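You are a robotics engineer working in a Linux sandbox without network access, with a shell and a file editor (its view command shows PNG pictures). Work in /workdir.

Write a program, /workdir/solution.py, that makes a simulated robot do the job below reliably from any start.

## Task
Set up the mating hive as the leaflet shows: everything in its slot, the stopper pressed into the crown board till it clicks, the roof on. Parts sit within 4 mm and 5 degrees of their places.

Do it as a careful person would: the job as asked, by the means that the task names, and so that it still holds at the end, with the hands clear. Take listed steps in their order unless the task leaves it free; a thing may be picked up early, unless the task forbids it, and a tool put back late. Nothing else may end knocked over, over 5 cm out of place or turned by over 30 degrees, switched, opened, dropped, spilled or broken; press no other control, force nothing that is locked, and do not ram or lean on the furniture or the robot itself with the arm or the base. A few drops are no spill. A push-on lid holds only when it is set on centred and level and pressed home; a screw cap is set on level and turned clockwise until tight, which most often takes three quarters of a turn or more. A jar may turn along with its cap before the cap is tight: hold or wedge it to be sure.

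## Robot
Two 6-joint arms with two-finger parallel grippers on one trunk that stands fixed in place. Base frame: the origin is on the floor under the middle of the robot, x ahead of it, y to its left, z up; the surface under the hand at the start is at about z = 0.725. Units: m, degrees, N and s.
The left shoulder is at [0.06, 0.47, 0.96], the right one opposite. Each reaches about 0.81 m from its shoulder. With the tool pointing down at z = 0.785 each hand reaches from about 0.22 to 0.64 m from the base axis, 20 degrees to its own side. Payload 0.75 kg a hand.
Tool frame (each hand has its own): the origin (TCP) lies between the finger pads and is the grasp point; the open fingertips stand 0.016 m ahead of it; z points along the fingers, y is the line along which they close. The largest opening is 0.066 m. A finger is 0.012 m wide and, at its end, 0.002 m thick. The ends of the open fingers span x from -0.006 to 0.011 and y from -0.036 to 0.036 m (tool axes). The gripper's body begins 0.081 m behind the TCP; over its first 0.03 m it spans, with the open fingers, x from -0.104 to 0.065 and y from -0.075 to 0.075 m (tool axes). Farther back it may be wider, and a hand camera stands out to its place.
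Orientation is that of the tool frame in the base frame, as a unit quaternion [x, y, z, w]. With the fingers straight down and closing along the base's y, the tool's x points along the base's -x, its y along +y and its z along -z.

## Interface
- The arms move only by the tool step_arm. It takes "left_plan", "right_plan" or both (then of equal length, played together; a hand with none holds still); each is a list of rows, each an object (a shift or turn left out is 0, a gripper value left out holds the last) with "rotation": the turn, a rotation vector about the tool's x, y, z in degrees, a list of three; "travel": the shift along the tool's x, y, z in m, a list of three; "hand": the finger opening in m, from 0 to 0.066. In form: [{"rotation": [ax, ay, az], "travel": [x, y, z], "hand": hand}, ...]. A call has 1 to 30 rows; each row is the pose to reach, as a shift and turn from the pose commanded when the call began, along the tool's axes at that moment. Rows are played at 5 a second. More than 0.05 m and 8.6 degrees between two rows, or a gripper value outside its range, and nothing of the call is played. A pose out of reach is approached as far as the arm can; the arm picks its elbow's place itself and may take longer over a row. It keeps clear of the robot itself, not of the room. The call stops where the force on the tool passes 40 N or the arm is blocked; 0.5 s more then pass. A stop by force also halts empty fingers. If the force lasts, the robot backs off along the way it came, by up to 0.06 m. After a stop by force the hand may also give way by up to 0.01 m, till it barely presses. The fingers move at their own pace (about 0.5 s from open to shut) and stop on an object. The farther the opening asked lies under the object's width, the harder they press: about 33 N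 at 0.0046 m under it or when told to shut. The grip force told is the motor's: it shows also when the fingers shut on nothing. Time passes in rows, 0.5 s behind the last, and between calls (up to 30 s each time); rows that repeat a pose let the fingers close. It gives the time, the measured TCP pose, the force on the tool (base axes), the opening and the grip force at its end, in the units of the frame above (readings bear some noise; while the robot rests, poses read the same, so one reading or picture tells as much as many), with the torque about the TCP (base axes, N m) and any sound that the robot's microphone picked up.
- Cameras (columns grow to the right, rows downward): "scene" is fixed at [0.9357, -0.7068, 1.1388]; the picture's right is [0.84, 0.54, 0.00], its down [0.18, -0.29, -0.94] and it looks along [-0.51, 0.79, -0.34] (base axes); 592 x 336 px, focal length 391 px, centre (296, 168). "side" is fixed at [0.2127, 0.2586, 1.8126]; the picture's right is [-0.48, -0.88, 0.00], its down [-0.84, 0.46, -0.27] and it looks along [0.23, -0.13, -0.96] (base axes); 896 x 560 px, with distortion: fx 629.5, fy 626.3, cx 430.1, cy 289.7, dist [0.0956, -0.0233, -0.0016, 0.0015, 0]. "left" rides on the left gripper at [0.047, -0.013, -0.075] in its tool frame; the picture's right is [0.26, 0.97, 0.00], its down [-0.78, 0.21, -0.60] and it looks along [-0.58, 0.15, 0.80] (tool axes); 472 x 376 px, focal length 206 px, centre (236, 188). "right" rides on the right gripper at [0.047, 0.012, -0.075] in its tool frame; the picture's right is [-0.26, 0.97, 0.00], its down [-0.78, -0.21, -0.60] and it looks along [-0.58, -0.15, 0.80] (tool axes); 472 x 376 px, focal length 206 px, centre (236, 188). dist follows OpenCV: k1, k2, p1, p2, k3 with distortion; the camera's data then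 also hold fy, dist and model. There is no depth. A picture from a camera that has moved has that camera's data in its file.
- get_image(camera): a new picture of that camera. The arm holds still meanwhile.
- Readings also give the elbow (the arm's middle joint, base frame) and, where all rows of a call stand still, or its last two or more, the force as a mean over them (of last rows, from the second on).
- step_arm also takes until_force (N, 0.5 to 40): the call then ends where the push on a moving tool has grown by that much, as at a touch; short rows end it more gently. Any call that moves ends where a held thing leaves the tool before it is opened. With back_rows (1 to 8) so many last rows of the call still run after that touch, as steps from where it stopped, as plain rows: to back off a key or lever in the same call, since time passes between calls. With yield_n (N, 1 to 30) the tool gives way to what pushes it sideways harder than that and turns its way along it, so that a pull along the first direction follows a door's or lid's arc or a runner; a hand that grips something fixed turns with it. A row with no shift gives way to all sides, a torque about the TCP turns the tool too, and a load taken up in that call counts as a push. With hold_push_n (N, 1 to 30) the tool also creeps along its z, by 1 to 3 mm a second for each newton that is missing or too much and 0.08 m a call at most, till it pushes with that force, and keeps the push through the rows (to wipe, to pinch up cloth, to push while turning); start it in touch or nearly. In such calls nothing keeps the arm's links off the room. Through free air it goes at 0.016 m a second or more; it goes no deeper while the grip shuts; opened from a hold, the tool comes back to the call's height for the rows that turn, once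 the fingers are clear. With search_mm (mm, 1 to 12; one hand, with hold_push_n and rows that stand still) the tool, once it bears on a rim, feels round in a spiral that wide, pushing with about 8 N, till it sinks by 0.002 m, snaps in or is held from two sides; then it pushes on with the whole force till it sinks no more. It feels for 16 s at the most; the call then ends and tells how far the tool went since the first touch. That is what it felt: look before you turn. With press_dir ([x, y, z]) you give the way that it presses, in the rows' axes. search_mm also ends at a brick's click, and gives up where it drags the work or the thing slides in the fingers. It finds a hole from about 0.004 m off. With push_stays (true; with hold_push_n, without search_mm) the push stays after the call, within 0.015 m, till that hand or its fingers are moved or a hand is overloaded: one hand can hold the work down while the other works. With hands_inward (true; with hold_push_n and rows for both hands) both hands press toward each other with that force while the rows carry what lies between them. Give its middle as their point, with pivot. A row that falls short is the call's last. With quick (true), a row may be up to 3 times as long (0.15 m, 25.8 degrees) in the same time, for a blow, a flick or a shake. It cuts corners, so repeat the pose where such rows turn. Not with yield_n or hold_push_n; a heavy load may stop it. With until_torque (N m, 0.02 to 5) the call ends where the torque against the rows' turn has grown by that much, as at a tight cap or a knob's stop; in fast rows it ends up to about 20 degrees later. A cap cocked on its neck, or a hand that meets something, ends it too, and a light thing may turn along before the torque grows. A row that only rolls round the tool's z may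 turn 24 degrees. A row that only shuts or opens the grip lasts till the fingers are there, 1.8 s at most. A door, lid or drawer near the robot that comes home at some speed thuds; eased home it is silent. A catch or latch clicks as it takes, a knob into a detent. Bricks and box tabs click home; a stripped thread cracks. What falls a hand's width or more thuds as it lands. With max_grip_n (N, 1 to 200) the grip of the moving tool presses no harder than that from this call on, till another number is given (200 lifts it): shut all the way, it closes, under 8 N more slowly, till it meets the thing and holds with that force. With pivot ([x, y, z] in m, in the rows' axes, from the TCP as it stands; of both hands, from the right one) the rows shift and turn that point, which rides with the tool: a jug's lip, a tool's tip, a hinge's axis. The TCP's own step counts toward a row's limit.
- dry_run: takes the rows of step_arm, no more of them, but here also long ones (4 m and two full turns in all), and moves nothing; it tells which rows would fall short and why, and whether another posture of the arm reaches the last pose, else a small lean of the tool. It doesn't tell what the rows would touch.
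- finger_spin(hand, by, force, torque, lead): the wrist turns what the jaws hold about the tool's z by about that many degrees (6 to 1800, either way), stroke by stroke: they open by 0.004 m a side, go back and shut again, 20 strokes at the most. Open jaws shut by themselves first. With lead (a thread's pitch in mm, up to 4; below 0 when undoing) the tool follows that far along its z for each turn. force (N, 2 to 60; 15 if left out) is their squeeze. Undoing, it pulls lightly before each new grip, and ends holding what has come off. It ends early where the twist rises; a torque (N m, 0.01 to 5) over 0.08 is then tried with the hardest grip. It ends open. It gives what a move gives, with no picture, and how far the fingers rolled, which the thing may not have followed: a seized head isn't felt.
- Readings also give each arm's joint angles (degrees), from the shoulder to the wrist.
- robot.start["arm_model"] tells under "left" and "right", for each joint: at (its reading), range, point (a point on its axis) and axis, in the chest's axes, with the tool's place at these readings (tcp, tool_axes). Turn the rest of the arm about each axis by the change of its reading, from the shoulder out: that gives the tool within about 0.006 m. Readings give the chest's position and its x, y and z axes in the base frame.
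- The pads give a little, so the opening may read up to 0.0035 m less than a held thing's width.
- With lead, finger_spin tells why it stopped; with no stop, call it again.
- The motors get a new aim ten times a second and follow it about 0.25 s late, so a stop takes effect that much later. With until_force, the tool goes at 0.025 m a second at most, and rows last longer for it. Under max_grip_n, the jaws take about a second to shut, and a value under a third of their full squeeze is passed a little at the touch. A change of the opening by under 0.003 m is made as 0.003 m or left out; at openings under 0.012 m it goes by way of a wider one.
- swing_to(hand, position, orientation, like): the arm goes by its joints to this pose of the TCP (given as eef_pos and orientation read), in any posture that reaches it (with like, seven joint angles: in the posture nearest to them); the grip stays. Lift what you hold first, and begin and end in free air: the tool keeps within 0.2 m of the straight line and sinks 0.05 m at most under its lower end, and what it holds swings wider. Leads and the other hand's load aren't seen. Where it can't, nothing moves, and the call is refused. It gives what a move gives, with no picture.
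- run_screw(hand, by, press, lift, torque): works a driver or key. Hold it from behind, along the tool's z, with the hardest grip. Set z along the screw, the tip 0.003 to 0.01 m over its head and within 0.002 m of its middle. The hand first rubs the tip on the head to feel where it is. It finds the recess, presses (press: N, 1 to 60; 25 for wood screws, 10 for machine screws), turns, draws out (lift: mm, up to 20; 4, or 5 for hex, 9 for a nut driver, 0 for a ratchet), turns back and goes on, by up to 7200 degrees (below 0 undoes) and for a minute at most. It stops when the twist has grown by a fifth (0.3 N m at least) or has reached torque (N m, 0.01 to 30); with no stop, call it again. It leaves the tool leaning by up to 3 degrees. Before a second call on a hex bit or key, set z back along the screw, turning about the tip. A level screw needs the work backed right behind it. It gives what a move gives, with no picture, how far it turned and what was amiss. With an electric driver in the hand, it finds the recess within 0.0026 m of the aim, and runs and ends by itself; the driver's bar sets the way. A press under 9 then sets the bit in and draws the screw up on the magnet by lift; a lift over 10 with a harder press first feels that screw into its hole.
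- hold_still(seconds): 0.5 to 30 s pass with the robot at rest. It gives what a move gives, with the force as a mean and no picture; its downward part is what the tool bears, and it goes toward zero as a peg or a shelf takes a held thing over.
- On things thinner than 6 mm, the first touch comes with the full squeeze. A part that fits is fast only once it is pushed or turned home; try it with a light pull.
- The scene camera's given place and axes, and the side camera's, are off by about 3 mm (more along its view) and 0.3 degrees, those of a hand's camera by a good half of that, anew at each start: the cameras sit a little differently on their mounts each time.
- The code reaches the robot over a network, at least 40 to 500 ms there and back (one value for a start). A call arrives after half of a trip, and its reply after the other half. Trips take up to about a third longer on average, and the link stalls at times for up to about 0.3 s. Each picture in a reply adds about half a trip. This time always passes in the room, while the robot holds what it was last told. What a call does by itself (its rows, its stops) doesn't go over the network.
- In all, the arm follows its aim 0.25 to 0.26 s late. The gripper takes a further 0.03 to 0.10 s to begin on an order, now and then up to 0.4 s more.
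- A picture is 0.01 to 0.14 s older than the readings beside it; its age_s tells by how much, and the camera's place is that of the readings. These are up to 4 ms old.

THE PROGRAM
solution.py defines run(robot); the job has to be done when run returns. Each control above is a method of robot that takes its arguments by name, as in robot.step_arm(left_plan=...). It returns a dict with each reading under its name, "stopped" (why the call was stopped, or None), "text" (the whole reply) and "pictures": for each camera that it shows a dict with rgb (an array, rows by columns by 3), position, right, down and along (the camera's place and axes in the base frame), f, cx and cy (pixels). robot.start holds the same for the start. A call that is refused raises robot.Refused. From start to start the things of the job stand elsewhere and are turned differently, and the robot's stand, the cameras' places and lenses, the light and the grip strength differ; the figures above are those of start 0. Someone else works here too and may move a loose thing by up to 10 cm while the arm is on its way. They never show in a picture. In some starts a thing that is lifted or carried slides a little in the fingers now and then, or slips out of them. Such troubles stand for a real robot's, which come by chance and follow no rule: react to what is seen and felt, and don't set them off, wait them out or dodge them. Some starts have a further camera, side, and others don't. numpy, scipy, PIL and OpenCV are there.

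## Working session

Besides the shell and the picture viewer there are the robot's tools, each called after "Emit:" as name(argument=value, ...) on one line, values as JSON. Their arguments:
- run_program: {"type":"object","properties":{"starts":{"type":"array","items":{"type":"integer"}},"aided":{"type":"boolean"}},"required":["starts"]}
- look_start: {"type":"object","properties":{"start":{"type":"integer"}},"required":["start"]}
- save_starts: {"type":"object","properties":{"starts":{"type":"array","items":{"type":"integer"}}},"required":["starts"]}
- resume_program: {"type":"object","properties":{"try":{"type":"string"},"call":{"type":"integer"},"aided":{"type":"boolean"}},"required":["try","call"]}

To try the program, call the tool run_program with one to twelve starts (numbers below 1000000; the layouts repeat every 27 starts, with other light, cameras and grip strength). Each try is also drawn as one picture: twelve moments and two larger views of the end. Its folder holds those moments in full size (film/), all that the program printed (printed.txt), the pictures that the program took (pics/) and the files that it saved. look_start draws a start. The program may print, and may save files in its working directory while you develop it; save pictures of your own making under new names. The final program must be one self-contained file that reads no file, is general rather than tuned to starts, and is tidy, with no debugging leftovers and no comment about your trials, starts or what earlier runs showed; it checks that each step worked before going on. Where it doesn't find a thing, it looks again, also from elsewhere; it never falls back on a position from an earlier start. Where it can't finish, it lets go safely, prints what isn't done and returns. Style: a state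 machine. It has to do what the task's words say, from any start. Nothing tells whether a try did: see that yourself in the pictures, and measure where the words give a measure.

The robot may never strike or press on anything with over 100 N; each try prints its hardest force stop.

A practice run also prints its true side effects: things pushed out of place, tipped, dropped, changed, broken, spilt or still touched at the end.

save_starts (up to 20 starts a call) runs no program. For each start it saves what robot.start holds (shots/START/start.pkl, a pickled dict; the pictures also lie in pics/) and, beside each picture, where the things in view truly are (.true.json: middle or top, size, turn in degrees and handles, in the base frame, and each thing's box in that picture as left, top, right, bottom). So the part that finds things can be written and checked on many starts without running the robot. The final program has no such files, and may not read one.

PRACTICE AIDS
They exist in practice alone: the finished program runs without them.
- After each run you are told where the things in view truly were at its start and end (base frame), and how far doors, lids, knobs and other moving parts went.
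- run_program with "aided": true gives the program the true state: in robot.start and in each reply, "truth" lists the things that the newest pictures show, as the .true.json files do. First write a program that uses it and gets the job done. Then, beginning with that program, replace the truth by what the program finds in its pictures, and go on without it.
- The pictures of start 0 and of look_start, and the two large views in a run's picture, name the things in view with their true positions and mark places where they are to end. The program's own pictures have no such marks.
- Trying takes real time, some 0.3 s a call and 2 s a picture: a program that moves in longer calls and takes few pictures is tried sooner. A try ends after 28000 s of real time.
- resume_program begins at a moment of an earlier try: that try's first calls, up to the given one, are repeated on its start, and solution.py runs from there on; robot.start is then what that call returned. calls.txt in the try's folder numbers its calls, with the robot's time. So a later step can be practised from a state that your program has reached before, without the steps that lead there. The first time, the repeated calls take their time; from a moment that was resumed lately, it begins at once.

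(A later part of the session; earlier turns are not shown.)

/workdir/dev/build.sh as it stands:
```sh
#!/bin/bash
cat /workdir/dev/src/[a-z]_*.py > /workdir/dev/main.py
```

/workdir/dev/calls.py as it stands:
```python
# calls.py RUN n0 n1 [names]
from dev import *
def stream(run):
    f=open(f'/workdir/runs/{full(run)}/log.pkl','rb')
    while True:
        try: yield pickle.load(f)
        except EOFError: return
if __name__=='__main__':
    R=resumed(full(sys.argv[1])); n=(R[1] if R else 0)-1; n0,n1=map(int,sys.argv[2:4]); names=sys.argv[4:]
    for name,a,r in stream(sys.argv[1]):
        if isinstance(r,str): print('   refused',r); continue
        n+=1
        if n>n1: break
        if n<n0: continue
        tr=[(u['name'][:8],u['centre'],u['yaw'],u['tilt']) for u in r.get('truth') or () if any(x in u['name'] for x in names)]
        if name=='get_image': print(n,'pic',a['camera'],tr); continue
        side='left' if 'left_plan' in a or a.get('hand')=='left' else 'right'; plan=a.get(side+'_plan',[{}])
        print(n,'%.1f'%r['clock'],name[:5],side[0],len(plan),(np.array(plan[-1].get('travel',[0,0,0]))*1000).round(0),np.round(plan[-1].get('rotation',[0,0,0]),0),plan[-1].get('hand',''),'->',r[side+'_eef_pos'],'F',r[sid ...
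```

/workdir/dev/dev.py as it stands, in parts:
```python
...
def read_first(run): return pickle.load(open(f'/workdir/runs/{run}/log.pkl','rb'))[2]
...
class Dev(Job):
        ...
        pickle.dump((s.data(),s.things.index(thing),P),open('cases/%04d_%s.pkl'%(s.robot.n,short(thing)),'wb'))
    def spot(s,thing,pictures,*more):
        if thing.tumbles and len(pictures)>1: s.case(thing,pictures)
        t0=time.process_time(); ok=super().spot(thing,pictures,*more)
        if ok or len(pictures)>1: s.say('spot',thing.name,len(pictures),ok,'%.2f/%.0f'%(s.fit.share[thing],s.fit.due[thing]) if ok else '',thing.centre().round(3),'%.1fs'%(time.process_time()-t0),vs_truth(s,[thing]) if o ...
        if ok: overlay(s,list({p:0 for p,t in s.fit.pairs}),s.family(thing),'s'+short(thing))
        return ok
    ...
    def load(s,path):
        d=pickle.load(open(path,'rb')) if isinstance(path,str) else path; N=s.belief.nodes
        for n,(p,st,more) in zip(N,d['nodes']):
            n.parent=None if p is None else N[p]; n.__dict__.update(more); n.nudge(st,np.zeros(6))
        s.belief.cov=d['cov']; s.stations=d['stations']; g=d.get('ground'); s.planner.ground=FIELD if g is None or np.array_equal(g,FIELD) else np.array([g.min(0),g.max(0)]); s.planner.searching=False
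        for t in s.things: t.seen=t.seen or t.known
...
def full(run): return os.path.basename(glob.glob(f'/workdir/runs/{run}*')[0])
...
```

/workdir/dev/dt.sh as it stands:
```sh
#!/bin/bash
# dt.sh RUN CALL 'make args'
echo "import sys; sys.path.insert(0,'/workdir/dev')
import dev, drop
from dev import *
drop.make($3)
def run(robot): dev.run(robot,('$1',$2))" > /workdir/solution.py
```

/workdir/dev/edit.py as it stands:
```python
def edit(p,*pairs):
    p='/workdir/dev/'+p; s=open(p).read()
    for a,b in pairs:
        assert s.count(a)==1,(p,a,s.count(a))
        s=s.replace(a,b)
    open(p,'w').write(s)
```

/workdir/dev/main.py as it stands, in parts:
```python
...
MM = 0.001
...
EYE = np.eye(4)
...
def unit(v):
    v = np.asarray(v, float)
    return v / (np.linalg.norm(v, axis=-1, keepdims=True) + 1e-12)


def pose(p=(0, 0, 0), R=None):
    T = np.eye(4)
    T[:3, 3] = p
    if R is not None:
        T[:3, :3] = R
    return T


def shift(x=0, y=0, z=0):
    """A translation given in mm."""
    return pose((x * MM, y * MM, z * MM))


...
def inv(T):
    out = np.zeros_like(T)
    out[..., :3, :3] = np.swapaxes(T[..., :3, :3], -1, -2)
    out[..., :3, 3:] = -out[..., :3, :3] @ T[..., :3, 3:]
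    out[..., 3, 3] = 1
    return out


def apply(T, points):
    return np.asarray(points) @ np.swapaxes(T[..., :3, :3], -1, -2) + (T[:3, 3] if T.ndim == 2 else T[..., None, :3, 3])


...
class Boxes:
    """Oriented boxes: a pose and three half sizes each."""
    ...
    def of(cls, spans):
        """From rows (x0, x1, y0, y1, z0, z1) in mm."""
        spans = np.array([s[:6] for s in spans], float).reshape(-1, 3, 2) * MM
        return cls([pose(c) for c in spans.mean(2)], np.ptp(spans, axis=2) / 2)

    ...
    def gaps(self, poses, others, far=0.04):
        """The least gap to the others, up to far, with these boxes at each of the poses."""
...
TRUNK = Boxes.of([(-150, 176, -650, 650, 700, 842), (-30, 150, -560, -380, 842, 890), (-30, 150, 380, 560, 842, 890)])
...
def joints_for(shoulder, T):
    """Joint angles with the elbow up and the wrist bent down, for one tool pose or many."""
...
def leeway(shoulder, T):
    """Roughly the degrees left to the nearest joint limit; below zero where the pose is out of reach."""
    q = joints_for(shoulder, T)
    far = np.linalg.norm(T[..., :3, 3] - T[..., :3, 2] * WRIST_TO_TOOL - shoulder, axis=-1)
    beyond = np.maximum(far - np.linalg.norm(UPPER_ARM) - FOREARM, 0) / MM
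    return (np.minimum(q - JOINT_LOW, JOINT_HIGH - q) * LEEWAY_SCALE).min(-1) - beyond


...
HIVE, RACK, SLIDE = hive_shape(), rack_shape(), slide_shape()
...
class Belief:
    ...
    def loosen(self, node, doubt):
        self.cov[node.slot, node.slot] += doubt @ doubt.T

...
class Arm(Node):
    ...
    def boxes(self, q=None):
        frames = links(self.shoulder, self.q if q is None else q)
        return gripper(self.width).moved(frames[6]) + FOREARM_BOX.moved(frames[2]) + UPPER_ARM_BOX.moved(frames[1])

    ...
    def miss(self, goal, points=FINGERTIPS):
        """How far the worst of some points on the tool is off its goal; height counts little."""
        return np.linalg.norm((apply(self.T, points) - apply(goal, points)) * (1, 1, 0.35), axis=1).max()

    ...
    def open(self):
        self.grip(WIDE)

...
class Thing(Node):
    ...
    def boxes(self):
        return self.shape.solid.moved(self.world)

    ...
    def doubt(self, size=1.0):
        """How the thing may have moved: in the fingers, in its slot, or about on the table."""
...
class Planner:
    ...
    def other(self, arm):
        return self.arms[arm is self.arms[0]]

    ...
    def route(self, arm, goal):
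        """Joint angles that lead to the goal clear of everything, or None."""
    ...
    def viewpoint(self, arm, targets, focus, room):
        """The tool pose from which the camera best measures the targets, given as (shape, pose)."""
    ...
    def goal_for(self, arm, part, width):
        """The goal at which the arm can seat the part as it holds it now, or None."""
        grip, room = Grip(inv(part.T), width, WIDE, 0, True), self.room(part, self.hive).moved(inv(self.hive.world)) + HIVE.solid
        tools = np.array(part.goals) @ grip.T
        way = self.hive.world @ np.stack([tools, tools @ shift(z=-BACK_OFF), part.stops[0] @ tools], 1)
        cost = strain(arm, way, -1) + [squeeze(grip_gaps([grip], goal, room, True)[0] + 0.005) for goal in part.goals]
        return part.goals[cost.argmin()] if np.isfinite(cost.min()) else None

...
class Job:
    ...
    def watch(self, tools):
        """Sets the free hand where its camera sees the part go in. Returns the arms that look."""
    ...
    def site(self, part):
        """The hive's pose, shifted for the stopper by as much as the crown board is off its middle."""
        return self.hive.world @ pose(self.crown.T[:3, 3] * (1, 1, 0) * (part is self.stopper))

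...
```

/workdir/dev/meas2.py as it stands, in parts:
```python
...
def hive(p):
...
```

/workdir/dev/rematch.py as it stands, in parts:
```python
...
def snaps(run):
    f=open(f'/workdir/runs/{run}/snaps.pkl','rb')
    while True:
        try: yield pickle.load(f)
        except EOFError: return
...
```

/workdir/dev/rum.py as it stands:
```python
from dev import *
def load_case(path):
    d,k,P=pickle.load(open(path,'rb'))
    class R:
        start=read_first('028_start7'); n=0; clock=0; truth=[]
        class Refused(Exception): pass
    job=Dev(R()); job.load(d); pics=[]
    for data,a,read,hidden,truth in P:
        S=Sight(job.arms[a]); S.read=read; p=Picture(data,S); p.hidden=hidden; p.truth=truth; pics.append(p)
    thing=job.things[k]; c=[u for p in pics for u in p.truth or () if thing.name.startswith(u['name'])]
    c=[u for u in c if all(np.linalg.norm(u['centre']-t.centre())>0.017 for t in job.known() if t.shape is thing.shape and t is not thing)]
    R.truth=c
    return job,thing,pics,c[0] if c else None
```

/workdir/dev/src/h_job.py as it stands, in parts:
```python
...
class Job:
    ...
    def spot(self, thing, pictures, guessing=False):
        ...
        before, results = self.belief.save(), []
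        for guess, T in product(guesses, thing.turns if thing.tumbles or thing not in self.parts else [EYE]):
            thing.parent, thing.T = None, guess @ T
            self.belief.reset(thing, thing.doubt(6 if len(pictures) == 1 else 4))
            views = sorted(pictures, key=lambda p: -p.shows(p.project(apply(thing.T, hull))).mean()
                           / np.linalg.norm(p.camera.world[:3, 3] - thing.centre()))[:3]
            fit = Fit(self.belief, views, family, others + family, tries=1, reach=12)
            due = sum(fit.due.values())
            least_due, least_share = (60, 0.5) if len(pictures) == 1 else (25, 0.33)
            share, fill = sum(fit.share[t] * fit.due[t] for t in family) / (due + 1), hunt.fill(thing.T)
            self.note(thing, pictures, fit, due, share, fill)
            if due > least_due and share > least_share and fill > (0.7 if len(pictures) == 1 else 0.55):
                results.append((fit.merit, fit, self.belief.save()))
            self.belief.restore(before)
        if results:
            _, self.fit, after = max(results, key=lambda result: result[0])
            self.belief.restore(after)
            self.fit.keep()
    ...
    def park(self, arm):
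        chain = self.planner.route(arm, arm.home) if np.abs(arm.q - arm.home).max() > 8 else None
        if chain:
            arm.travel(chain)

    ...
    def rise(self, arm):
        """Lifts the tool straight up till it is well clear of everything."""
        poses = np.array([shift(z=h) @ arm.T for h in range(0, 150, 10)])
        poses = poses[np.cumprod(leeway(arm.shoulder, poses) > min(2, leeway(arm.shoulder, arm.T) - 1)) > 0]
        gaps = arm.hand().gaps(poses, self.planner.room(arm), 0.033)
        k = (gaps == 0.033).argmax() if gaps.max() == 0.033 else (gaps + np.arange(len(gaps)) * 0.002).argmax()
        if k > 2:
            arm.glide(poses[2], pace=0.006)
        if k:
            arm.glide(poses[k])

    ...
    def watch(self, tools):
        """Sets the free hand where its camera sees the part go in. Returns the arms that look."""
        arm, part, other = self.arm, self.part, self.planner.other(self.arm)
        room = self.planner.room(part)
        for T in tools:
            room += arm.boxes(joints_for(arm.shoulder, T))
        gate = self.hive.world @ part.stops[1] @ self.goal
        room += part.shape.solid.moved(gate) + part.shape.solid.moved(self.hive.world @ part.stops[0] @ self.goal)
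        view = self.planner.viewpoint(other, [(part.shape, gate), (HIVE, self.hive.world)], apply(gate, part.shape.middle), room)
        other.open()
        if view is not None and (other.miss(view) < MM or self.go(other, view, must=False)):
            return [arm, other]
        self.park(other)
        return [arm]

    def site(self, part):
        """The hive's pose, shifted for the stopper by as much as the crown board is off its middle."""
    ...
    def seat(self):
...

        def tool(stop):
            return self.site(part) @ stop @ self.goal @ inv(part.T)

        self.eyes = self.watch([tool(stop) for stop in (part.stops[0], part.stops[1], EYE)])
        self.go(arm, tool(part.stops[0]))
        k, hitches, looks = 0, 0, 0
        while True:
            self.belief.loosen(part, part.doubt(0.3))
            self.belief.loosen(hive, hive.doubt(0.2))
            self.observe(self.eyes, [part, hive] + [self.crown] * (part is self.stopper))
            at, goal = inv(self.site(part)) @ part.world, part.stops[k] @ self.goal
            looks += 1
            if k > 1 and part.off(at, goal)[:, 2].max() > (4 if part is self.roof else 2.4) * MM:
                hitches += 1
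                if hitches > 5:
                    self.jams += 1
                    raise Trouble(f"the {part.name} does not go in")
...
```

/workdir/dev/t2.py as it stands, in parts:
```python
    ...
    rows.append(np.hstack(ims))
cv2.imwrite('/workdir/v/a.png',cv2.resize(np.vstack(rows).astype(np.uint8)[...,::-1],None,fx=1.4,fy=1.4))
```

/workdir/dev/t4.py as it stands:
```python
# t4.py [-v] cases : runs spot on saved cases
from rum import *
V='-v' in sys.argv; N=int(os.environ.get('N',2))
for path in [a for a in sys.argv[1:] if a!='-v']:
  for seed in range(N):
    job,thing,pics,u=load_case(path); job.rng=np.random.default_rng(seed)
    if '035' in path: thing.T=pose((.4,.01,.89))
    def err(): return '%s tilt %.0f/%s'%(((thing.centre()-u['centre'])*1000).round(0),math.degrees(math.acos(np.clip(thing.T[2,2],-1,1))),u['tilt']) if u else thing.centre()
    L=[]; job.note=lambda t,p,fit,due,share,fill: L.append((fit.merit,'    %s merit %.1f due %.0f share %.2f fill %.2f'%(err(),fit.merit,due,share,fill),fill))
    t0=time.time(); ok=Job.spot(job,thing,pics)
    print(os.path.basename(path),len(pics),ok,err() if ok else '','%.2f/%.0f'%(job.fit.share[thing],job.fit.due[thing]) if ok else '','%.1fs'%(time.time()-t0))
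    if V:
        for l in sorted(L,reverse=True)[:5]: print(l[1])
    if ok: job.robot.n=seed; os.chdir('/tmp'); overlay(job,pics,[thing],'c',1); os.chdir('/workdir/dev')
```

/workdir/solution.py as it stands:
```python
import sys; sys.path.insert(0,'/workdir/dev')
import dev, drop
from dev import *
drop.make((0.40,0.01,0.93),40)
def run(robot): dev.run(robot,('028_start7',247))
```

```bash
cd /workdir/runs/039_start7; sed -n 9,100p log.txt | cut -c1-190; ls ov | tr '\n' ' '
```

```text
 266   512s DROPPED [([0.416, 0.008, 0.793], -6.0, 0), ([0.38, 0.027, 0.876], 84.0, 61)]
Trouble: dropped
 269   518s match r hive 0.54/360 roof 0.74/53 leafle 0.91/49 holder 0.70/114 board 0.59/39 holder 0.69/16 stoppe 0.70/22 fr3 0.59/64 fr4 0.57/84  1.0s hive[-2. -1. -0.] y+0 t0/0 roof[-3. -4
 271   522s match l hive 0.55/273 roof 0.80/176 leafle 0.81/81 holder 0.81/97 board 0.62/89 holder 0.74/28 stoppe 0.69/24 fr3 0.63/45 fr4 0.54/43  1.1s hive[-1. -0. -0.] y+0 t0/0 roof[-4. -2
 271   522s spot comb frame 2 2 True 0.36/121 [0.37 0.03 0.88] 5.0s fr2[-10.   1.   3.] y-0 t12/61
Taking the comb frame 2
 271   522s take left comb frame 2 tilt 8 q [-57.  37.  61.   6.  77. 128.] w 18.0
 274   536s match l hive 0.65/342 feeder 0.63/46 slide 0.68/12 exclud 0.24/42 fr1 0.50/67 fr2 0.40/82  0.7s hive[ 0. -1. -0.] y+0 t0/0 feeder[-0. -2.  0.] y+0 t1/0
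 277   541s match l fr2 0.18/106 LOST ['comb frame 2'] 0.2s fr2[-9. -1.  2.] y+1 t16/61
Trouble: not where it was: comb frame 2
 280   544s match l hive 0.59/362 roof 0.57/66 holder 0.81/294 board 0.43/31 holder 0.71/114 fr3 0.59/45  0.8s hive[-1. -1. -0.] y+0 t0/0 roof[-4. -3. -0.] y+1 t0/0
 282   548s match l hive 0.45/480 roof 0.69/73 leafle 0.89/43 holder 0.76/288 board 0.66/125 holder 0.80/65 fr3 0.19/6  0.9s hive[-1. -1. -0.] y-0 t0/0 roof[-3. -2. -0.] y+1 t0/0
 282   548s spot comb frame 2 2 True 0.60/297 [0.38 0.03 0.88] 6.2s fr2[-1. -2.  0.] y+1 t61/61
Taking the comb frame 2
 282   548s take left comb frame 2 tilt 61 q [ -76.   31.   98.   77.   59. -120.] w 18.0
 285   567s match l hive 0.74/226 feeder 0.64/32 exclud 0.30/19 fr1 0.74/99 fr2 0.48/127  0.5s hive[-2. -0. -0.] y-0 t0/0 feeder[-2. -0.  1.] y+0 t1/0
 288   571s match l fr2 0.41/129  0.2s fr2[-1. -0.  0.] y+0 t62/61
 291   577s    lower True [ 0.2  0.9 -1.3] miss 1.0 F [-0.5  4.6  1.3]
 292   578s    width 17.3
 295   583s match l fr2 0.47/98  0.1s fr2[-3. -1.  0.] y+0 t61/61
 298   591s match l fr2 0.17/109 hive 0.71/430 | off [ -0.4  -2.1 108.7] [-0.5  0.   0.2]  0.4s fr2[-0.  1.  2.] y+0 t1/0 hive[-1. -0. -0.] y-0 t0/0
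 305   604s    lower True [ 0.2  0.1 -0.2] miss 0.5 F [-0.6 -1.8  1.7]
 306   604s match l fr2 0.27/118 hive 0.62/188 | off [ 0.3 -0.1 19.2] [-0.4 -0.2  0.2]  0.4s fr2[-1.  1.  1.] y+0 t0/1 hive[-1. -0. -0.] y-0 t0/0
 309   609s    lower True [-0.2  1.  -1.9] miss 1.4 F [-0.9  2.   0.1]
 310   609s match l fr2 0.35/117 hive 0.60/155 | off [ 1.2 -2.  10.7] [-0.3 -0.2 -0.1]  0.3s fr2[-0.  2.  2.] y+1 t0/1 hive[-0. -0. -0.] y-0 t0/0
 315   615s match l fr2 0.54/93 hive 0.59/151 | off [-0.7 -2.1 15. ] [ 0.  -0.3  0.3]  0.4s fr2[-1.  3.  3.] y+0 t0/1 hive[-1. -0. -0.] y-0 t0/0
 318   619s match l fr2 0.52/89 hive 0.66/164 | off [-0.1  0.3 19.7] [-0.1  0.2  0.1]  0.3s fr2[-2.  4.  4.] y+1 t0/1 hive[-0. -0. -0.] y-0 t0/0
 321   624s    lower False [2.4 0.1 5. ] miss 3.1 F [-5.7 10.7 11.9]
 322   624s match l fr2 0.57/95 hive 0.63/153 | off [-1.2 -1.6 19.2] [ 0.6 -0.1  0. ]  0.3s fr2[-0.  5.  4.] y+1 t1/2 hive[ 0. -1. -0.] y-0 t0/0
 328   632s match l fr2 0.35/107 hive 0.60/161 | off [-4.2 -5.6 18.1] [-1.2  0.7  0.3]  0.3s fr2[-1.  4.  4.] y+0 t1/1 hive[ 0. -1. -0.] y+0 t0/0
 333   638s match l fr2 0.42/97 hive 0.64/152 | off [ 1.2 -0.4 20.4] [ 0.2 -0.6 -0.2]  0.3s fr2[-1.  5.  3.] y+1 t1/0 hive[-0. -0. -0.] y-0 t0/0
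 340   650s    lower True [-1.5  0.7 -6.1] miss 3.3 F [2.1 0.8 4.1]
 341   650s match l fr2 0.34/124 hive 0.61/105 | off [ 2.2 -2.1  7.2] [ 2.4 -0.1  0.1]  0.3s fr2[-0.  6.  4.] y+0 t2/2 hive[ 0.  0. -0.] y+0 t0/0
 346   656s match l fr2 0.35/96 hive 0.62/139 | off [ 0.9 -6.8 11.6] [-0.7 -0.3 -0.1]  0.3s fr2[-0.  7.  5.] y+0 t1/1 hive[ 1.  0. -0.] y+0 t0/0
 351   662s match l fr2 0.43/85 hive 0.63/148 | off [ 0.2 -3.9 14.7] [ 0.6  0.1 -0.1]  0.3s fr2[-0.  6.  5.] y+0 t1/1 hive[ 1.  1. -0.] y+0 t0/0
 357   671s match l fr2 0.47/85 hive 0.69/171 | off [-0.2 -1.  23.2] [ 0.5  0.6 -0.6]  0.3s fr2[1. 8. 4.] y+0 t1/1 hive[ 1.  1. -0.] y+1 t0/0
 362   677s match l fr2 0.44/84 hive 0.69/155 | off [-0.  -1.3 21.2] [ 0.4  0.1 -0.2]  0.3s fr2[1. 7. 4.] y+1 t0/1 hive[ 2.  2. -0.] y+1 t0/0
 367   683s match l fr2 0.45/85 hive 0.67/161 | off [ 0.5 -1.2 20.6] [ 0.8 -0.1 -0.4]  0.3s fr2[2. 7. 5.] y+1 t1/1 hive[ 2.  2. -0.] y+1 t0/0
 372   690s match l fr2 0.48/85 hive 0.67/155 | off [-0.6 -2.  20.6] [ 0.6  0.1 -0.2]  0.3s fr2[1. 8. 5.] y+1 t1/1 hive[ 2.  1. -0.] y+0 t0/0
 379   701s    lower True [-1.4  0.1 -6.1] miss 3.1 F [ 1.8 -1.4 -3. ]
 380   701s match l fr2 0.39/84 hive 0.63/98 | off [ 3.1 -5.4  6.6] [ 0.8 -0.5 -0.1]  0.3s fr2[2. 9. 6.] y+1 t1/0 hive[ 3.  1. -0.] y+0 t0/0
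Trouble: the left arm cannot reach there
 382   703s match l fr2 0.38/78  0.1s fr2[2. 8. 6.] y+0 t1/1
Trouble: the place of the comb frame 2 is out of reach
 383   703s match l fr2 0.40/78  0.1s fr2[2. 8. 5.] y+0 t1/1
Trouble: the place of the comb frame 2 is out of reach
 384   703s match l fr2 0.37/89  0.1s fr2[2. 8. 5.] y+0 t1/1
Trouble: the place of the comb frame 2 is out of reach
 385   703s match l fr2 0.37/98  0.1s fr2[2. 7. 5.] y+0 t1/1
Trouble: the place of the comb frame 2 is out of reach
 386   703s match l fr2 0.34/100  0.1s fr2[2. 7. 5.] y+0 t1/1
Trouble: the place of the comb frame 2 is out of reach
 387   703s match l fr2 0.32/106  0.1s fr2[2. 7. 6.] y+0 t1/1
Trouble: the place of the comb frame 2 is out of reach
 388   703s match l fr2 0.28/115  0.1s fr2[2. 7. 6.] y+0 t1/1
Trouble: the place of the comb frame 2 is out of reach
 389   703s match l fr2 0.28/114  0.1s fr2[2. 7. 6.] y+0 t1/1
Trouble: the place of the comb frame 2 is out of reach
 390   703s match l fr2 0.28/114  0.1s fr2[2. 7. 6.] y+0 t1/1
Trouble: the place of the comb frame 2 is out of reach
Not done: comb frame 2, comb frame 3, comb frame 4, crown board, stopper, hive roof
Trouble: no free way for the left arm
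 390   703s END placed ['slide', 'exclud', 'feeder', 'fr1'] real 191s
0251_m.jpg 0254_m.jpg 0260_m.jpg 0269_m.jpg 0271_m.jpg 0271_sfr2.jpg 0274_m.jpg 0277_m.jpg 0280_m.jpg 0282_m.jpg 0282_sfr2.jpg 0285_m.jpg 0288_m.jpg 0295_m.jpg 0298_m.jpg 0306_m.jpg 0310_m.jpg 0315_m.jpg 0318_m.jpg 0322_m.jpg 0328_m.jpg 0333_m.jpg 0341_m.jpg 0346_m.jpg 0351_m.jpg 0357_m.jpg 0362_m.jpg 0367_m.jpg 0372_m.jpg 0380_m.jpg 0382_m.jpg 0383_m.jpg 0384_m.jpg 0385_m.jpg 0386_m.jpg 0387_m.jpg 0388_m.jpg 0389_m.jpg 0390_m.jpg 
```

```bash
cd /workdir/dev; cat > ovs.sh <<'E'
#!/bin/bash
# ovs.sh RUN scale n...
r=$(ls -d /workdir/runs/$1* | head -1); s=$2; shift; shift
python3 - "$r" "$s" "$@" <<'P'
import sys,glob,cv2,numpy as np
r,s=sys.argv[1],float(sys.argv[2]); T=[]
for n in sys.argv[3:]:
    f=sorted(glob.glob(f'{r}/ov/{int(n.split("_")[0]):04d}_{n.split("_")[1] if "_" in n else ""}*'))[0]; im=cv2.imread(f)
    for k in range(im.shape[1]//944):
        t=cv2.resize(im[:,944*k:944*k+944],None,fx=s,fy=s,interpolation=cv2.INTER_AREA); cv2.putText(t,n,(5,20),0,.7,(0,255,255),2); T.append(t)
c=min(len(T),int(1500/(944*s)))
while len(T)%c: T.append(T[0]*0)
cv2.imwrite('/workdir/v/a.png',np.vstack([np.hstack(T[i:i+c]) for i in range(0,len(T),c)]))
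P
E
chmod +x ovs.sh; ./ovs.sh 039 0.75 298 306 310 322; python3 calls.py 039 296 323 comb | cut -c1-220
```

```text
296 587.1 step_ l 15 [-11.  20.  42.] [-5. 33. 41.]  -> [0.3767, 0.0312, 0.9636] F [-2.6, 6.2, -1.9] w 0.0173 26.0 [('comb fra', [0.416, 0.008, 0.793], -6.0, 0), ('comb fra', [0.402, 0.048, 0.923], 53.0, 33), ('comb fra'
297 590.8 step_ l 15 [-11. -27.  15.] [35.  4. 51.]  -> [0.3807, 0.0067, 0.9425] F [-6.0, 8.9, -1.6] w 0.0173 25.6 [('comb fra', [0.416, 0.008, 0.793], -6.0, 0), ('comb fra', [0.38, 0.012, 0.899], -6.0, 0), ('comb fra', 
298 pic left [('comb fra', [0.416, 0.008, 0.793], -6.0, 0), ('comb fra', [0.38, 0.012, 0.899], -6.0, 0), ('comb fra', [0.462, -0.234, 0.781], -76.0, 0), ('comb fra', [0.473, -0.276, 0.781], -76.0, 0)]
299 592.8 step_ l 4 [ -1.   2. -23.] [-1. -2.  0.]  -> [0.3815, 0.0058, 0.9479] F [0.3, -1.7, -1.8] w 0.0173 25.8 [('comb fra', [0.416, 0.008, 0.793], -6.0, 0), ('comb fra', [0.382, 0.011, 0.905], -6.0, 1), ('comb fra', 
300 594.7 step_ l 6 [ 2. -2. 22.] [0. 0. 0.]  -> [0.3815, 0.006, 0.9314] F [1.3, -0.5, -2.0] w 0.0173 25.8 [('comb fra', [0.416, 0.008, 0.793], -6.0, 0), ('comb fra', [0.382, 0.011, 0.888], -6.0, 1), ('comb fra', [0.462,
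301 596.3 step_ l 4 [-0. -4. 20.] [1. 2. 0.]  -> [0.3816, 0.006, 0.9282] F [0.8, -2.5, 1.6] w 0.0173 25.9 [('comb fra', [0.416, 0.008, 0.793], -6.0, 0), ('comb fra', [0.382, 0.011, 0.885], -6.0, 1), ('comb fra', [0.462, 
302 598.1 step_ l 6 [-1. -3. 18.] [ 0. -0. -0.]  -> [0.3796, 0.0063, 0.9067] F [1.7, -2.3, 1.1] w 0.0173 26.1 [('comb fra', [0.416, 0.008, 0.793], -6.0, 0), ('comb fra', [0.379, 0.011, 0.864], -6.0, 0), ('comb fra', [0.4
303 599.9 step_ l 6 [ 2.  2. 17.] [-0. -0.  0.]  -> [0.3801, 0.0056, 0.8906] F [-0.3, 0.3, 2.2] w 0.0173 25.8 [('comb fra', [0.416, 0.008, 0.793], -6.0, 0), ('comb fra', [0.38, 0.01, 0.848], -7.0, 1), ('comb fra', [0.462
304 601.8 step_ l 6 [-1. -3. 19.] [-0.  0.  0.]  -> [0.3802, 0.0058, 0.8723] F [0.9, -0.7, 1.7] w 0.0173 26.3 [('comb fra', [0.416, 0.008, 0.793], -6.0, 0), ('comb fra', [0.38, 0.01, 0.829], -6.0, 1), ('comb fra', [0.462
305 603.6 step_ l 6 [ 0. -2. 19.] [ 0. -0.  0.]  -> [0.3797, 0.006, 0.8526] F [-0.6, -1.8, 1.7] w 0.0173 26.5 [('comb fra', [0.416, 0.008, 0.793], -6.0, 0), ('comb fra', [0.38, 0.01, 0.81], -6.0, 1), ('comb fra', [0.462,
306 pic left [('comb fra', [0.416, 0.008, 0.793], -6.0, 0), ('comb fra', [0.38, 0.01, 0.81], -6.0, 1), ('comb fra', [0.462, -0.234, 0.781], -76.0, 0), ('comb fra', [0.473, -0.276, 0.781], -76.0, 0)]
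307 605.9 step_ l 5 [ -1.   4. -11.] [-1. -2. -0.]  -> [0.3817, 0.0064, 0.8471] F [5.2, -7.6, -1.0] w 0.0173 25.8 [('comb fra', [0.416, 0.008, 0.793], -6.0, 0), ('comb fra', [0.382, 0.01, 0.804], -6.0, 1), ('comb fra', [
308 607.3 step_ l 4 [-1. -3.  0.] [-0.  0.  0.]  -> [0.3809, 0.0069, 0.8474] F [5.7, -7.5, -1.4] w 0.0173 25.8 [('comb fra', [0.416, 0.008, 0.793], -6.0, 0), ('comb fra', [0.381, 0.011, 0.804], -6.0, 1), ('comb fra', [0.
309 608.7 step_ l 4 [ 2. -4. 19.] [1. 1. 0.]  -> [0.3794, 0.0076, 0.844] F [-0.9, 2.0, 0.1] w 0.0173 26.1 [('comb fra', [0.416, 0.008, 0.793], -6.0, 0), ('comb fra', [0.379, 0.011, 0.801], -7.0, 1), ('comb fra', [0.462, 
310 pic left [('comb fra', [0.416, 0.008, 0.793], -6.0, 0), ('comb fra', [0.379, 0.011, 0.801], -7.0, 1), ('comb fra', [0.462, -0.234, 0.781], -76.0, 0), ('comb fra', [0.473, -0.276, 0.781], -76.0, 0)]
311 610.8 step_ l 4 [-3.  3. -4.] [-1. -1. -0.]  -> [0.3794, 0.0065, 0.8435] F [-5.2, 8.7, -0.6] w 0.0173 25.8 [('comb fra', [0.416, 0.008, 0.793], -6.0, 0), ('comb fra', [0.379, 0.01, 0.8], -7.0, 1), ('comb fra', [0.462
312 612.2 step_ l 4 [ -1.   2. -16.] [-1. -1.  0.]  -> [0.3797, 0.0064, 0.8438] F [5.4, -7.4, -2.3] w 0.0173 25.3 [('comb fra', [0.416, 0.008, 0.793], -6.0, 0), ('comb fra', [0.38, 0.01, 0.801], -7.0, 1), ('comb fra', [0
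313 613.6 step_ l 4 [-0.  0. -1.] [-0. -0. -0.]  -> [0.38, 0.0067, 0.8442] F [2.0, -2.6, -2.5] w 0.0173 26.3 [('comb fra', [0.416, 0.008, 0.793], -6.0, 0), ('comb fra', [0.38, 0.01, 0.801], -7.0, 1), ('comb fra', [0.462,
314 615.1 step_ l 4 [-3.  1. -4.] [-0. -1. -0.]  -> [0.3814, 0.0061, 0.847] F [2.4, -3.8, -2.5] w 0.0173 26.1 [('comb fra', [0.416, 0.008, 0.793], -6.0, 0), ('comb fra', [0.382, 0.01, 0.804], -6.0, 1), ('comb fra', [0.46
315 pic left [('comb fra', [0.416, 0.008, 0.793], -6.0, 0), ('comb fra', [0.382, 0.01, 0.804], -6.0, 1), ('comb fra', [0.462, -0.234, 0.781], -76.0, 0), ('comb fra', [0.473, -0.276, 0.781], -76.0, 0)]
316 617.2 step_ l 4 [-1.  1. -5.] [-1.  0.  0.]  -> [0.3804, 0.0039, 0.8532] F [3.6, -3.0, -3.7] w 0.0173 25.9 [('comb fra', [0.416, 0.008, 0.793], -6.0, 0), ('comb fra', [0.381, 0.007, 0.81], -7.0, 1), ('comb fra', [0.4
317 618.6 step_ l 4 [ 3. -4. 18.] [1. 1. 0.]  -> [0.3799, 0.0037, 0.8516] F [-3.9, 7.4, 0.6] w 0.0173 26.1 [('comb fra', [0.416, 0.008, 0.793], -6.0, 0), ('comb fra', [0.381, 0.007, 0.809], -7.0, 1), ('comb fra', [0.462,
318 pic left [('comb fra', [0.416, 0.008, 0.793], -6.0, 0), ('comb fra', [0.381, 0.007, 0.808], -7.0, 1), ('comb fra', [0.462, -0.234, 0.781], -76.0, 0), ('comb fra', [0.473, -0.276, 0.781], -76.0, 0)]
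319 620.8 step_ l 5 [ 4. -1. 10.] [ 1.  0. -0.]  -> [0.3812, 0.0042, 0.8503] F [-1.7, 3.1, 11.3] w 0.0173 26.0 [('comb fra', [0.416, 0.008, 0.793], -6.0, 0), ('comb fra', [0.382, 0.007, 0.807], -7.0, 2), ('comb fra', [0.
320 622.5 step_ l 5 [-4. -1. -0.] [-0. -0.  0.]  -> [0.3818, 0.0038, 0.8502] F [-5.2, 10.7, 7.2] w 0.0173 25.9 [('comb fra', [0.416, 0.008, 0.793], -6.0, 0), ('comb fra', [0.382, 0.007, 0.807], -7.0, 2), ('comb fra', [0.
321 624.1 step_ l 5 [ 3. -3.  6.] [1. 1. 0.]  -> [0.3825, 0.0043, 0.8493] F [-5.7, 10.7, 11.9] w 0.0173 25.7 [('comb fra', [0.416, 0.008, 0.793], -6.0, 0), ('comb fra', [0.382, 0.007, 0.807], -7.0, 2), ('comb fra', [0.46
322 pic left [('comb fra', [0.416, 0.008, 0.793], -6.0, 0), ('comb fra', [0.382, 0.007, 0.807], -7.0, 2), ('comb fra', [0.462, -0.234, 0.781], -76.0, 0), ('comb fra', [0.473, -0.276, 0.781], -76.0, 0)]
323 626.1 step_ l 4 [ -4.   5. -14.] [-1. -0.  0.]  -> [0.3829, 0.005, 0.8474] F [-5.3, 8.7, -0.7] w 0.0173 26.1 [('comb fra', [0.416, 0.007, 0.793], -6.0, 0), ('comb fra', [0.384, 0.01, 0.805], -7.0, 1), ('comb fra', [0
```

View /workdir/v/a.png

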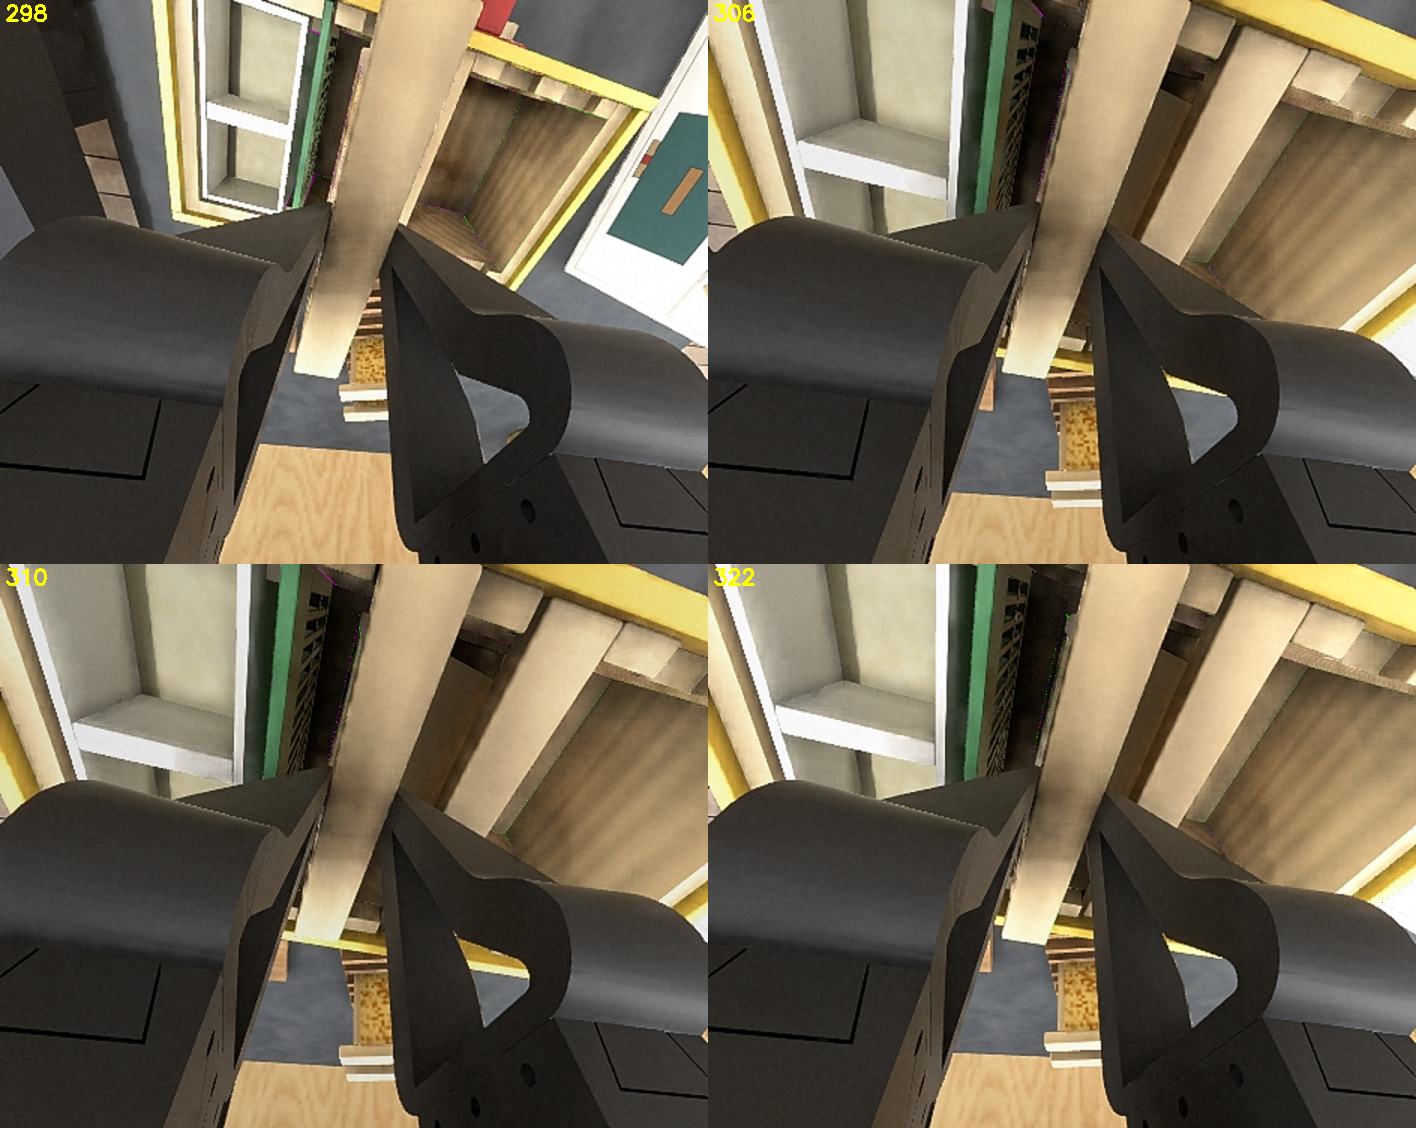

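```bash
cd /workdir/dev; cat > w1.py <<'E'
from dev import *
def load_snap(run,n):
    f=open(f'/workdir/runs/{full(run)}/snaps.pkl','rb')
    while True:
        d=pickle.load(f)
        if d['n']==n: break
    class R:
        start=read_first('028_start7'); n=0; clock=0; truth=[]
        class Refused(Exception): pass
    job=Dev(R()); job.load(d); job.part=d['part'] is not None and job.things[d['part']]
    for t in job.things:
        if isinstance(t.parent,Arm): t.parent.load=t; t.parent.mass=t.mass; t.parent.load_grip=None
    return job
if __name__=='__main__':
    job=load_snap('039',295); part=job.part; arm=job.arm=part.parent; job.goal=job.planner.goal_for(arm,part,arm.width); other=job.planner.other(arm)
    tools=[job.site(part)@s@job.goal@inv(part.T) for s in (part.stops[0],part.stops[1],EYE)]
    print([leeway(arm.shoulder,T) for T in tools],other.q)
    def go(a,T,must=True):
        r=job.planner.route(a,joints_for(a.shoulder,T)); print('go',T[:3,3],r is not None, a.boxes(joints_for(a.shoulder,T)).gaps(EYE,arm.boxes())); return r is not None
    job.go=go; other.open=lambda:0; job.park=lambda a:0
    for k in range(5): print(len(job.watch(tools)))
E
python3 w1.py
```

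```text
[np.float64(19.208537765434286), np.float64(33.77713309674055), np.float64(35.30450912331169)] [ 14.65 -15.19 100.04  -0.    90.32  -0.32]
go [ 0.42 -0.14  1.02] True [0.04]
2
go [ 0.45 -0.15  1.01] True [0.04]
2
go [ 0.33 -0.13  0.91] True [0.04]
2
go [ 0.46 -0.1   0.93] True [0.04]
2
go [ 0.46 -0.1   0.93] True [0.04]
2
```

```bash
cd /workdir/dev; python3 - <<'E'
from edit import edit
edit('src/h_job.py',
('''        view = self.planner.viewpoint(other, [(part.shape, gate), (HIVE, self.hive.world)], apply(gate, part.shape.middle), room)
        other.open()
        if view is not None and (other.miss(view) < MM or self.go(other, view, must=False)):
            return [arm, other]
        self.park(other)
''','''        other.open()
        for more in (Boxes.of([]), arm.boxes(), arm.boxes()):
            view = self.planner.viewpoint(other, [(part.shape, gate), (HIVE, self.hive.world)], apply(gate, part.shape.middle), room + more)
            if view is not None and (other.miss(view) < MM or self.go(other, view, must=False)):
                return [arm, other]
        self.park(other)
'''),
('''            self.belief.loosen(part, part.doubt(0.3))
''','''            self.belief.loosen(part, part.doubt(0.15 * len(self.eyes)))
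'''),
('''        """Lifts the tool straight up till it is well clear of everything."""
        poses = np.array([shift(z=h) @ arm.T for h in range(0, 150, 10)])
        poses = poses[np.cumprod(leeway(arm.shoulder, poses) > min(2, leeway(arm.shoulder, arm.T) - 1)) > 0]
''','''        """Lifts the tool till it is well clear of everything: straight up, or as nearly so as the arm reaches."""
        inward, ways = unit((arm.shoulder - arm.T[:3, 3]) * (1, 1, 0)), []
        for slope in (0, 0.15, 0.3, 0.6):
            poses = np.array([pose((Z + slope * inward) * h * MM) @ arm.T for h in range(0, 150, 10)])
            ways.append(poses[np.cumprod(leeway(arm.shoulder, poses) > min(2, leeway(arm.shoulder, arm.T) - 1)) > 0])
        poses = max(ways, key=lambda way: min(len(way), 9))
'''))
E
./build.sh; python3 dev.py 039 2>&1 | sed -n 20,32p | cut -c1-150
```

```text
(no output)
```

```bash
cd /workdir/dev; python3 - <<'E'
from edit import edit
edit('src/h_job.py',
('for more in (Boxes.of([]), arm.boxes(), arm.boxes()):','for more in (TRUNK, arm.boxes(), arm.boxes()):'),
('''            least_due, least_share = (60, 0.5) if len(pictures) == 1 else (25, 0.33)
''','''            least_due, least_share = 60 if len(pictures) == 1 else 25, max(0.55 - 0.05 * len(pictures), 0.33)
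'''))
E
./build.sh; ./dt.sh 028_start7 192 '(0.45,-0.205,0.915),25'; cat > lg.sh <<'E'
#!/bin/bash
# lg.sh RUN [width] : short log
r=$(ls -d /workdir/runs/$1* | head -1)
grep -v "lower True\|   width\| match " $r/log.txt | cut -c1-${2:-150}; grep -c LOST $r/log.txt
E
chmod +x lg.sh
```

```text
(no output)
```

Emit:
resume_program(try="028_start7", call=192, aided=true)

```text
start 7: the program ran to its end; ended at 544 s after 54 calls; force stops 0; side effects: none; picture: runs/040_start7/film.png
truly, at the start (base frame, m): mating hive middle [0.401, 0.02, 0.784], turned 174.0 degrees; fondant feeder middle [0.278, -0.131, 0.773], turned -116.0 degrees; comb frame middle [0.441, -0.148, 0.781], turned -76.0 degrees; comb frame middle [0.451, -0.191, 0.781], turned -76.0 degrees; comb frame middle [0.462, -0.234, 0.781], turned -76.0 degrees; comb frame middle [0.473, -0.276, 0.781], turned -76.0 degrees; queen excluder middle [0.482, -0.315, 0.786], turned -76.0 degrees; entrance slide middle [0.392, -0.393, 0.73], turned 13.0 degrees; crown board middle [0.502, 0.337, 0.736], turned -86.0 degrees; hive roof middle [0.336, 0.306, 0.758], turned -90.0 degrees; stopper middle [0.632, -0.207, 0.736], turned -119.0 degrees; frame holder middle [0.461, -0.229, 0.738], turned -76.0 degrees; slide holder middle [0.31, -0.25, 0.741], turned 0.0 degrees; leaflet middle [0.712, 0.114, 0.858], turned -83.0 degrees
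truly, at the end (base frame, m): mating hive middle [0.401, 0.02, 0.784], turned 174.0 degrees; fondant feeder middle [0.321, 0.018, 0.785], turned -6.0 degrees; comb frame middle [0.424, -0.234, 0.834], turned 157.0 degrees; comb frame middle [0.452, -0.191, 0.781], turned -76.0 degrees; comb frame middle [0.462, -0.234, 0.781], turned -76.0 degrees; comb frame middle [0.473, -0.276, 0.781], turned -76.0 degrees; queen excluder middle [0.354, 0.015, 0.786], turned -6.0 degrees; entrance slide middle [0.448, 0.083, 0.765], turned 174.0 degrees; crown board middle [0.502, 0.337, 0.736], turned -86.0 degrees; hive roof middle [0.336, 0.306, 0.758], turned -90.0 degrees; stopper middle [0.632, -0.207, 0.736], turned -119.0 degrees; slide holder middle [0.31, -0.25, 0.741], turned 0.0 degrees; frame holder middle [0.461, -0.229, 0.738], turned -76.0 degrees
Trouble: dropped x1; Traceback (most recent call last): x1 |  246   544s END placed ['slide', 'exclud', 'feeder'] real 111s
```

```bash
cd /workdir/dev; ./lg.sh 040
```

```text
 192     0s ALL hive[-2.  1. -0.] y+0 t0/0 roof[-1. -0. -0.] y+1 t0/0 holder[-0. -0.  0.] y+0 t0/0 board[-2. -1.  0.] y+1 t0/0 feeder[-2.  1.  0.] y+0
Taking the comb frame 1
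 192     0s take right comb frame 1 tilt 11 q [  43.   31.   91.   -7.   49. -147.] w 18.0
 212   414s DROPPED [([0.424, -0.234, 0.834], 157.0, 90), ([0.452, -0.191, 0.781], -76.0, 0), ([0.462, -0.234, 0.781], -76.0, 0), ([0.473, -0.276, 0.7
Trouble: dropped
 217   423s spot comb frame 1 2 False  [ 0.45 -0.2   0.92] 6.7s 
 219   436s spot comb frame 1 3 False  [ 0.45 -0.2   0.92] 9.9s 
 221   452s spot comb frame 1 4 False  [ 0.45 -0.2   0.92] 10.7s 
 223   467s spot comb frame 1 5 False  [ 0.45 -0.2   0.92] 9.6s 
Traceback (most recent call last):
  File "/workdir/dev/dev.py", line 136, in run_
    try: job.run()
         ~~~~~~~^^
  File "/workdir/dev/main.py", line 1773, in run
    state = state() if patient else self.finish()
            ~~~~~^^
  File "/workdir/dev/main.py", line 2074, in survey
    self.look_round(views)
    ~~~~~~~~~~~~~~~^^^^^^^
  File "/workdir/dev/main.py", line 1899, in look_round
    self.spot(thing, pictures, guessing=True)
    ~~~~~~~~~^^^^^^^^^^^^^^^^^^^^^^^^^^^^^^^^
TypeError: Dev.spot() got an unexpected keyword argument 'guessing'
 246   544s END placed ['slide', 'exclud', 'feeder'] real 111s
3
```

```bash
cd /workdir/dev; sed -i 's/def spot(s,thing,pictures,\*more):/def spot(s,thing,pictures,*more,**kw):/; s/super().spot(thing,pictures,\*more)/super().spot(thing,pictures,*more,**kw)/' dev.py; ./ovs.sh 040 0.52 215 217 219 221 223; grep -n " match " ../runs/040*/log.txt | sed -n 4,8p | cut -c1-150;  for f in ../runs/040*/cases/*; do cp $f cases/040_$(basename $f); done; N=1 python3 t4.py -v cases/040_0217* cases/040_0223*
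```

```text
11: 215   418s match r hive 0.64/119 leafle 0.93/43 holder 0.36/181 holder 0.68/116 stoppe 0.65/27 fr2 0.27/120 fr3 0.32/53 fr4 0.56/62  0.7s hive[-4.
12: 217   423s match r hive 0.70/204 leafle 0.80/41 holder 0.46/185 holder 0.60/47 stoppe 0.70/29 fr2 0.45/80 fr3 0.30/139 fr4 0.40/130  0.8s hive[-3.
14: 219   436s match r hive 0.71/98 holder 0.51/187 stoppe 0.51/38 fr2 0.37/95 fr3 0.28/88 fr4 0.49/104 LOST ['slide holder'] 1.5s hive[-3. -1. -0.] y
16: 221   452s match l hive 0.57/262 holder 0.75/174 stoppe 0.72/50 fr2 0.58/151 fr3 0.32/130 fr4 0.47/129  0.8s hive[-3. -2. -0.] y-0 t0/0 roof[-1.  
18: 223   467s match r hive 0.62/143 holder 0.37/152 stoppe 0.54/41 fr2 0.38/91 fr3 0.30/78 fr4 0.35/123  0.7s hive[-3. -1. -0.] y-0 t0/0 roof[-1.  0.
040_0217_fr1.pkl 2 False   4.4s
    [ 25.  23. -38.] tilt 62/90 merit -3.6 due 87 share 0.14 fill 0.59
    [ 16. -27. -52.] tilt 85/90 merit -3.7 due 124 share 0.19 fill 0.70
    [ 24.  22. -42.] tilt 151/90 merit -3.9 due 87 share 0.14 fill 0.57
    [ 17. -26. -51.] tilt 97/90 merit -4.4 due 142 share 0.20 fill 0.68
    [ 11. -30. -50.] tilt 176/90 merit -4.7 due 145 share 0.17 fill 0.58
040_0223_fr1.pkl 5 False   11.1s
    [-61. -23. -75.] tilt 116/90 merit -10.8 due 334 share 0.19 fill 0.65
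    [-60. -21. -75.] tilt 62/90 merit -12.3 due 345 share 0.17 fill 0.60
    [  9.   9. -11.] tilt 62/90 merit -12.8 due 356 share 0.18 fill 0.64
    [-72. -22. -71.] tilt 95/90 merit -13.1 due 320 share 0.15 fill 0.59
    [  6.   8. -12.] tilt 118/90 merit -13.7 due 403 share 0.18 fill 0.59
```

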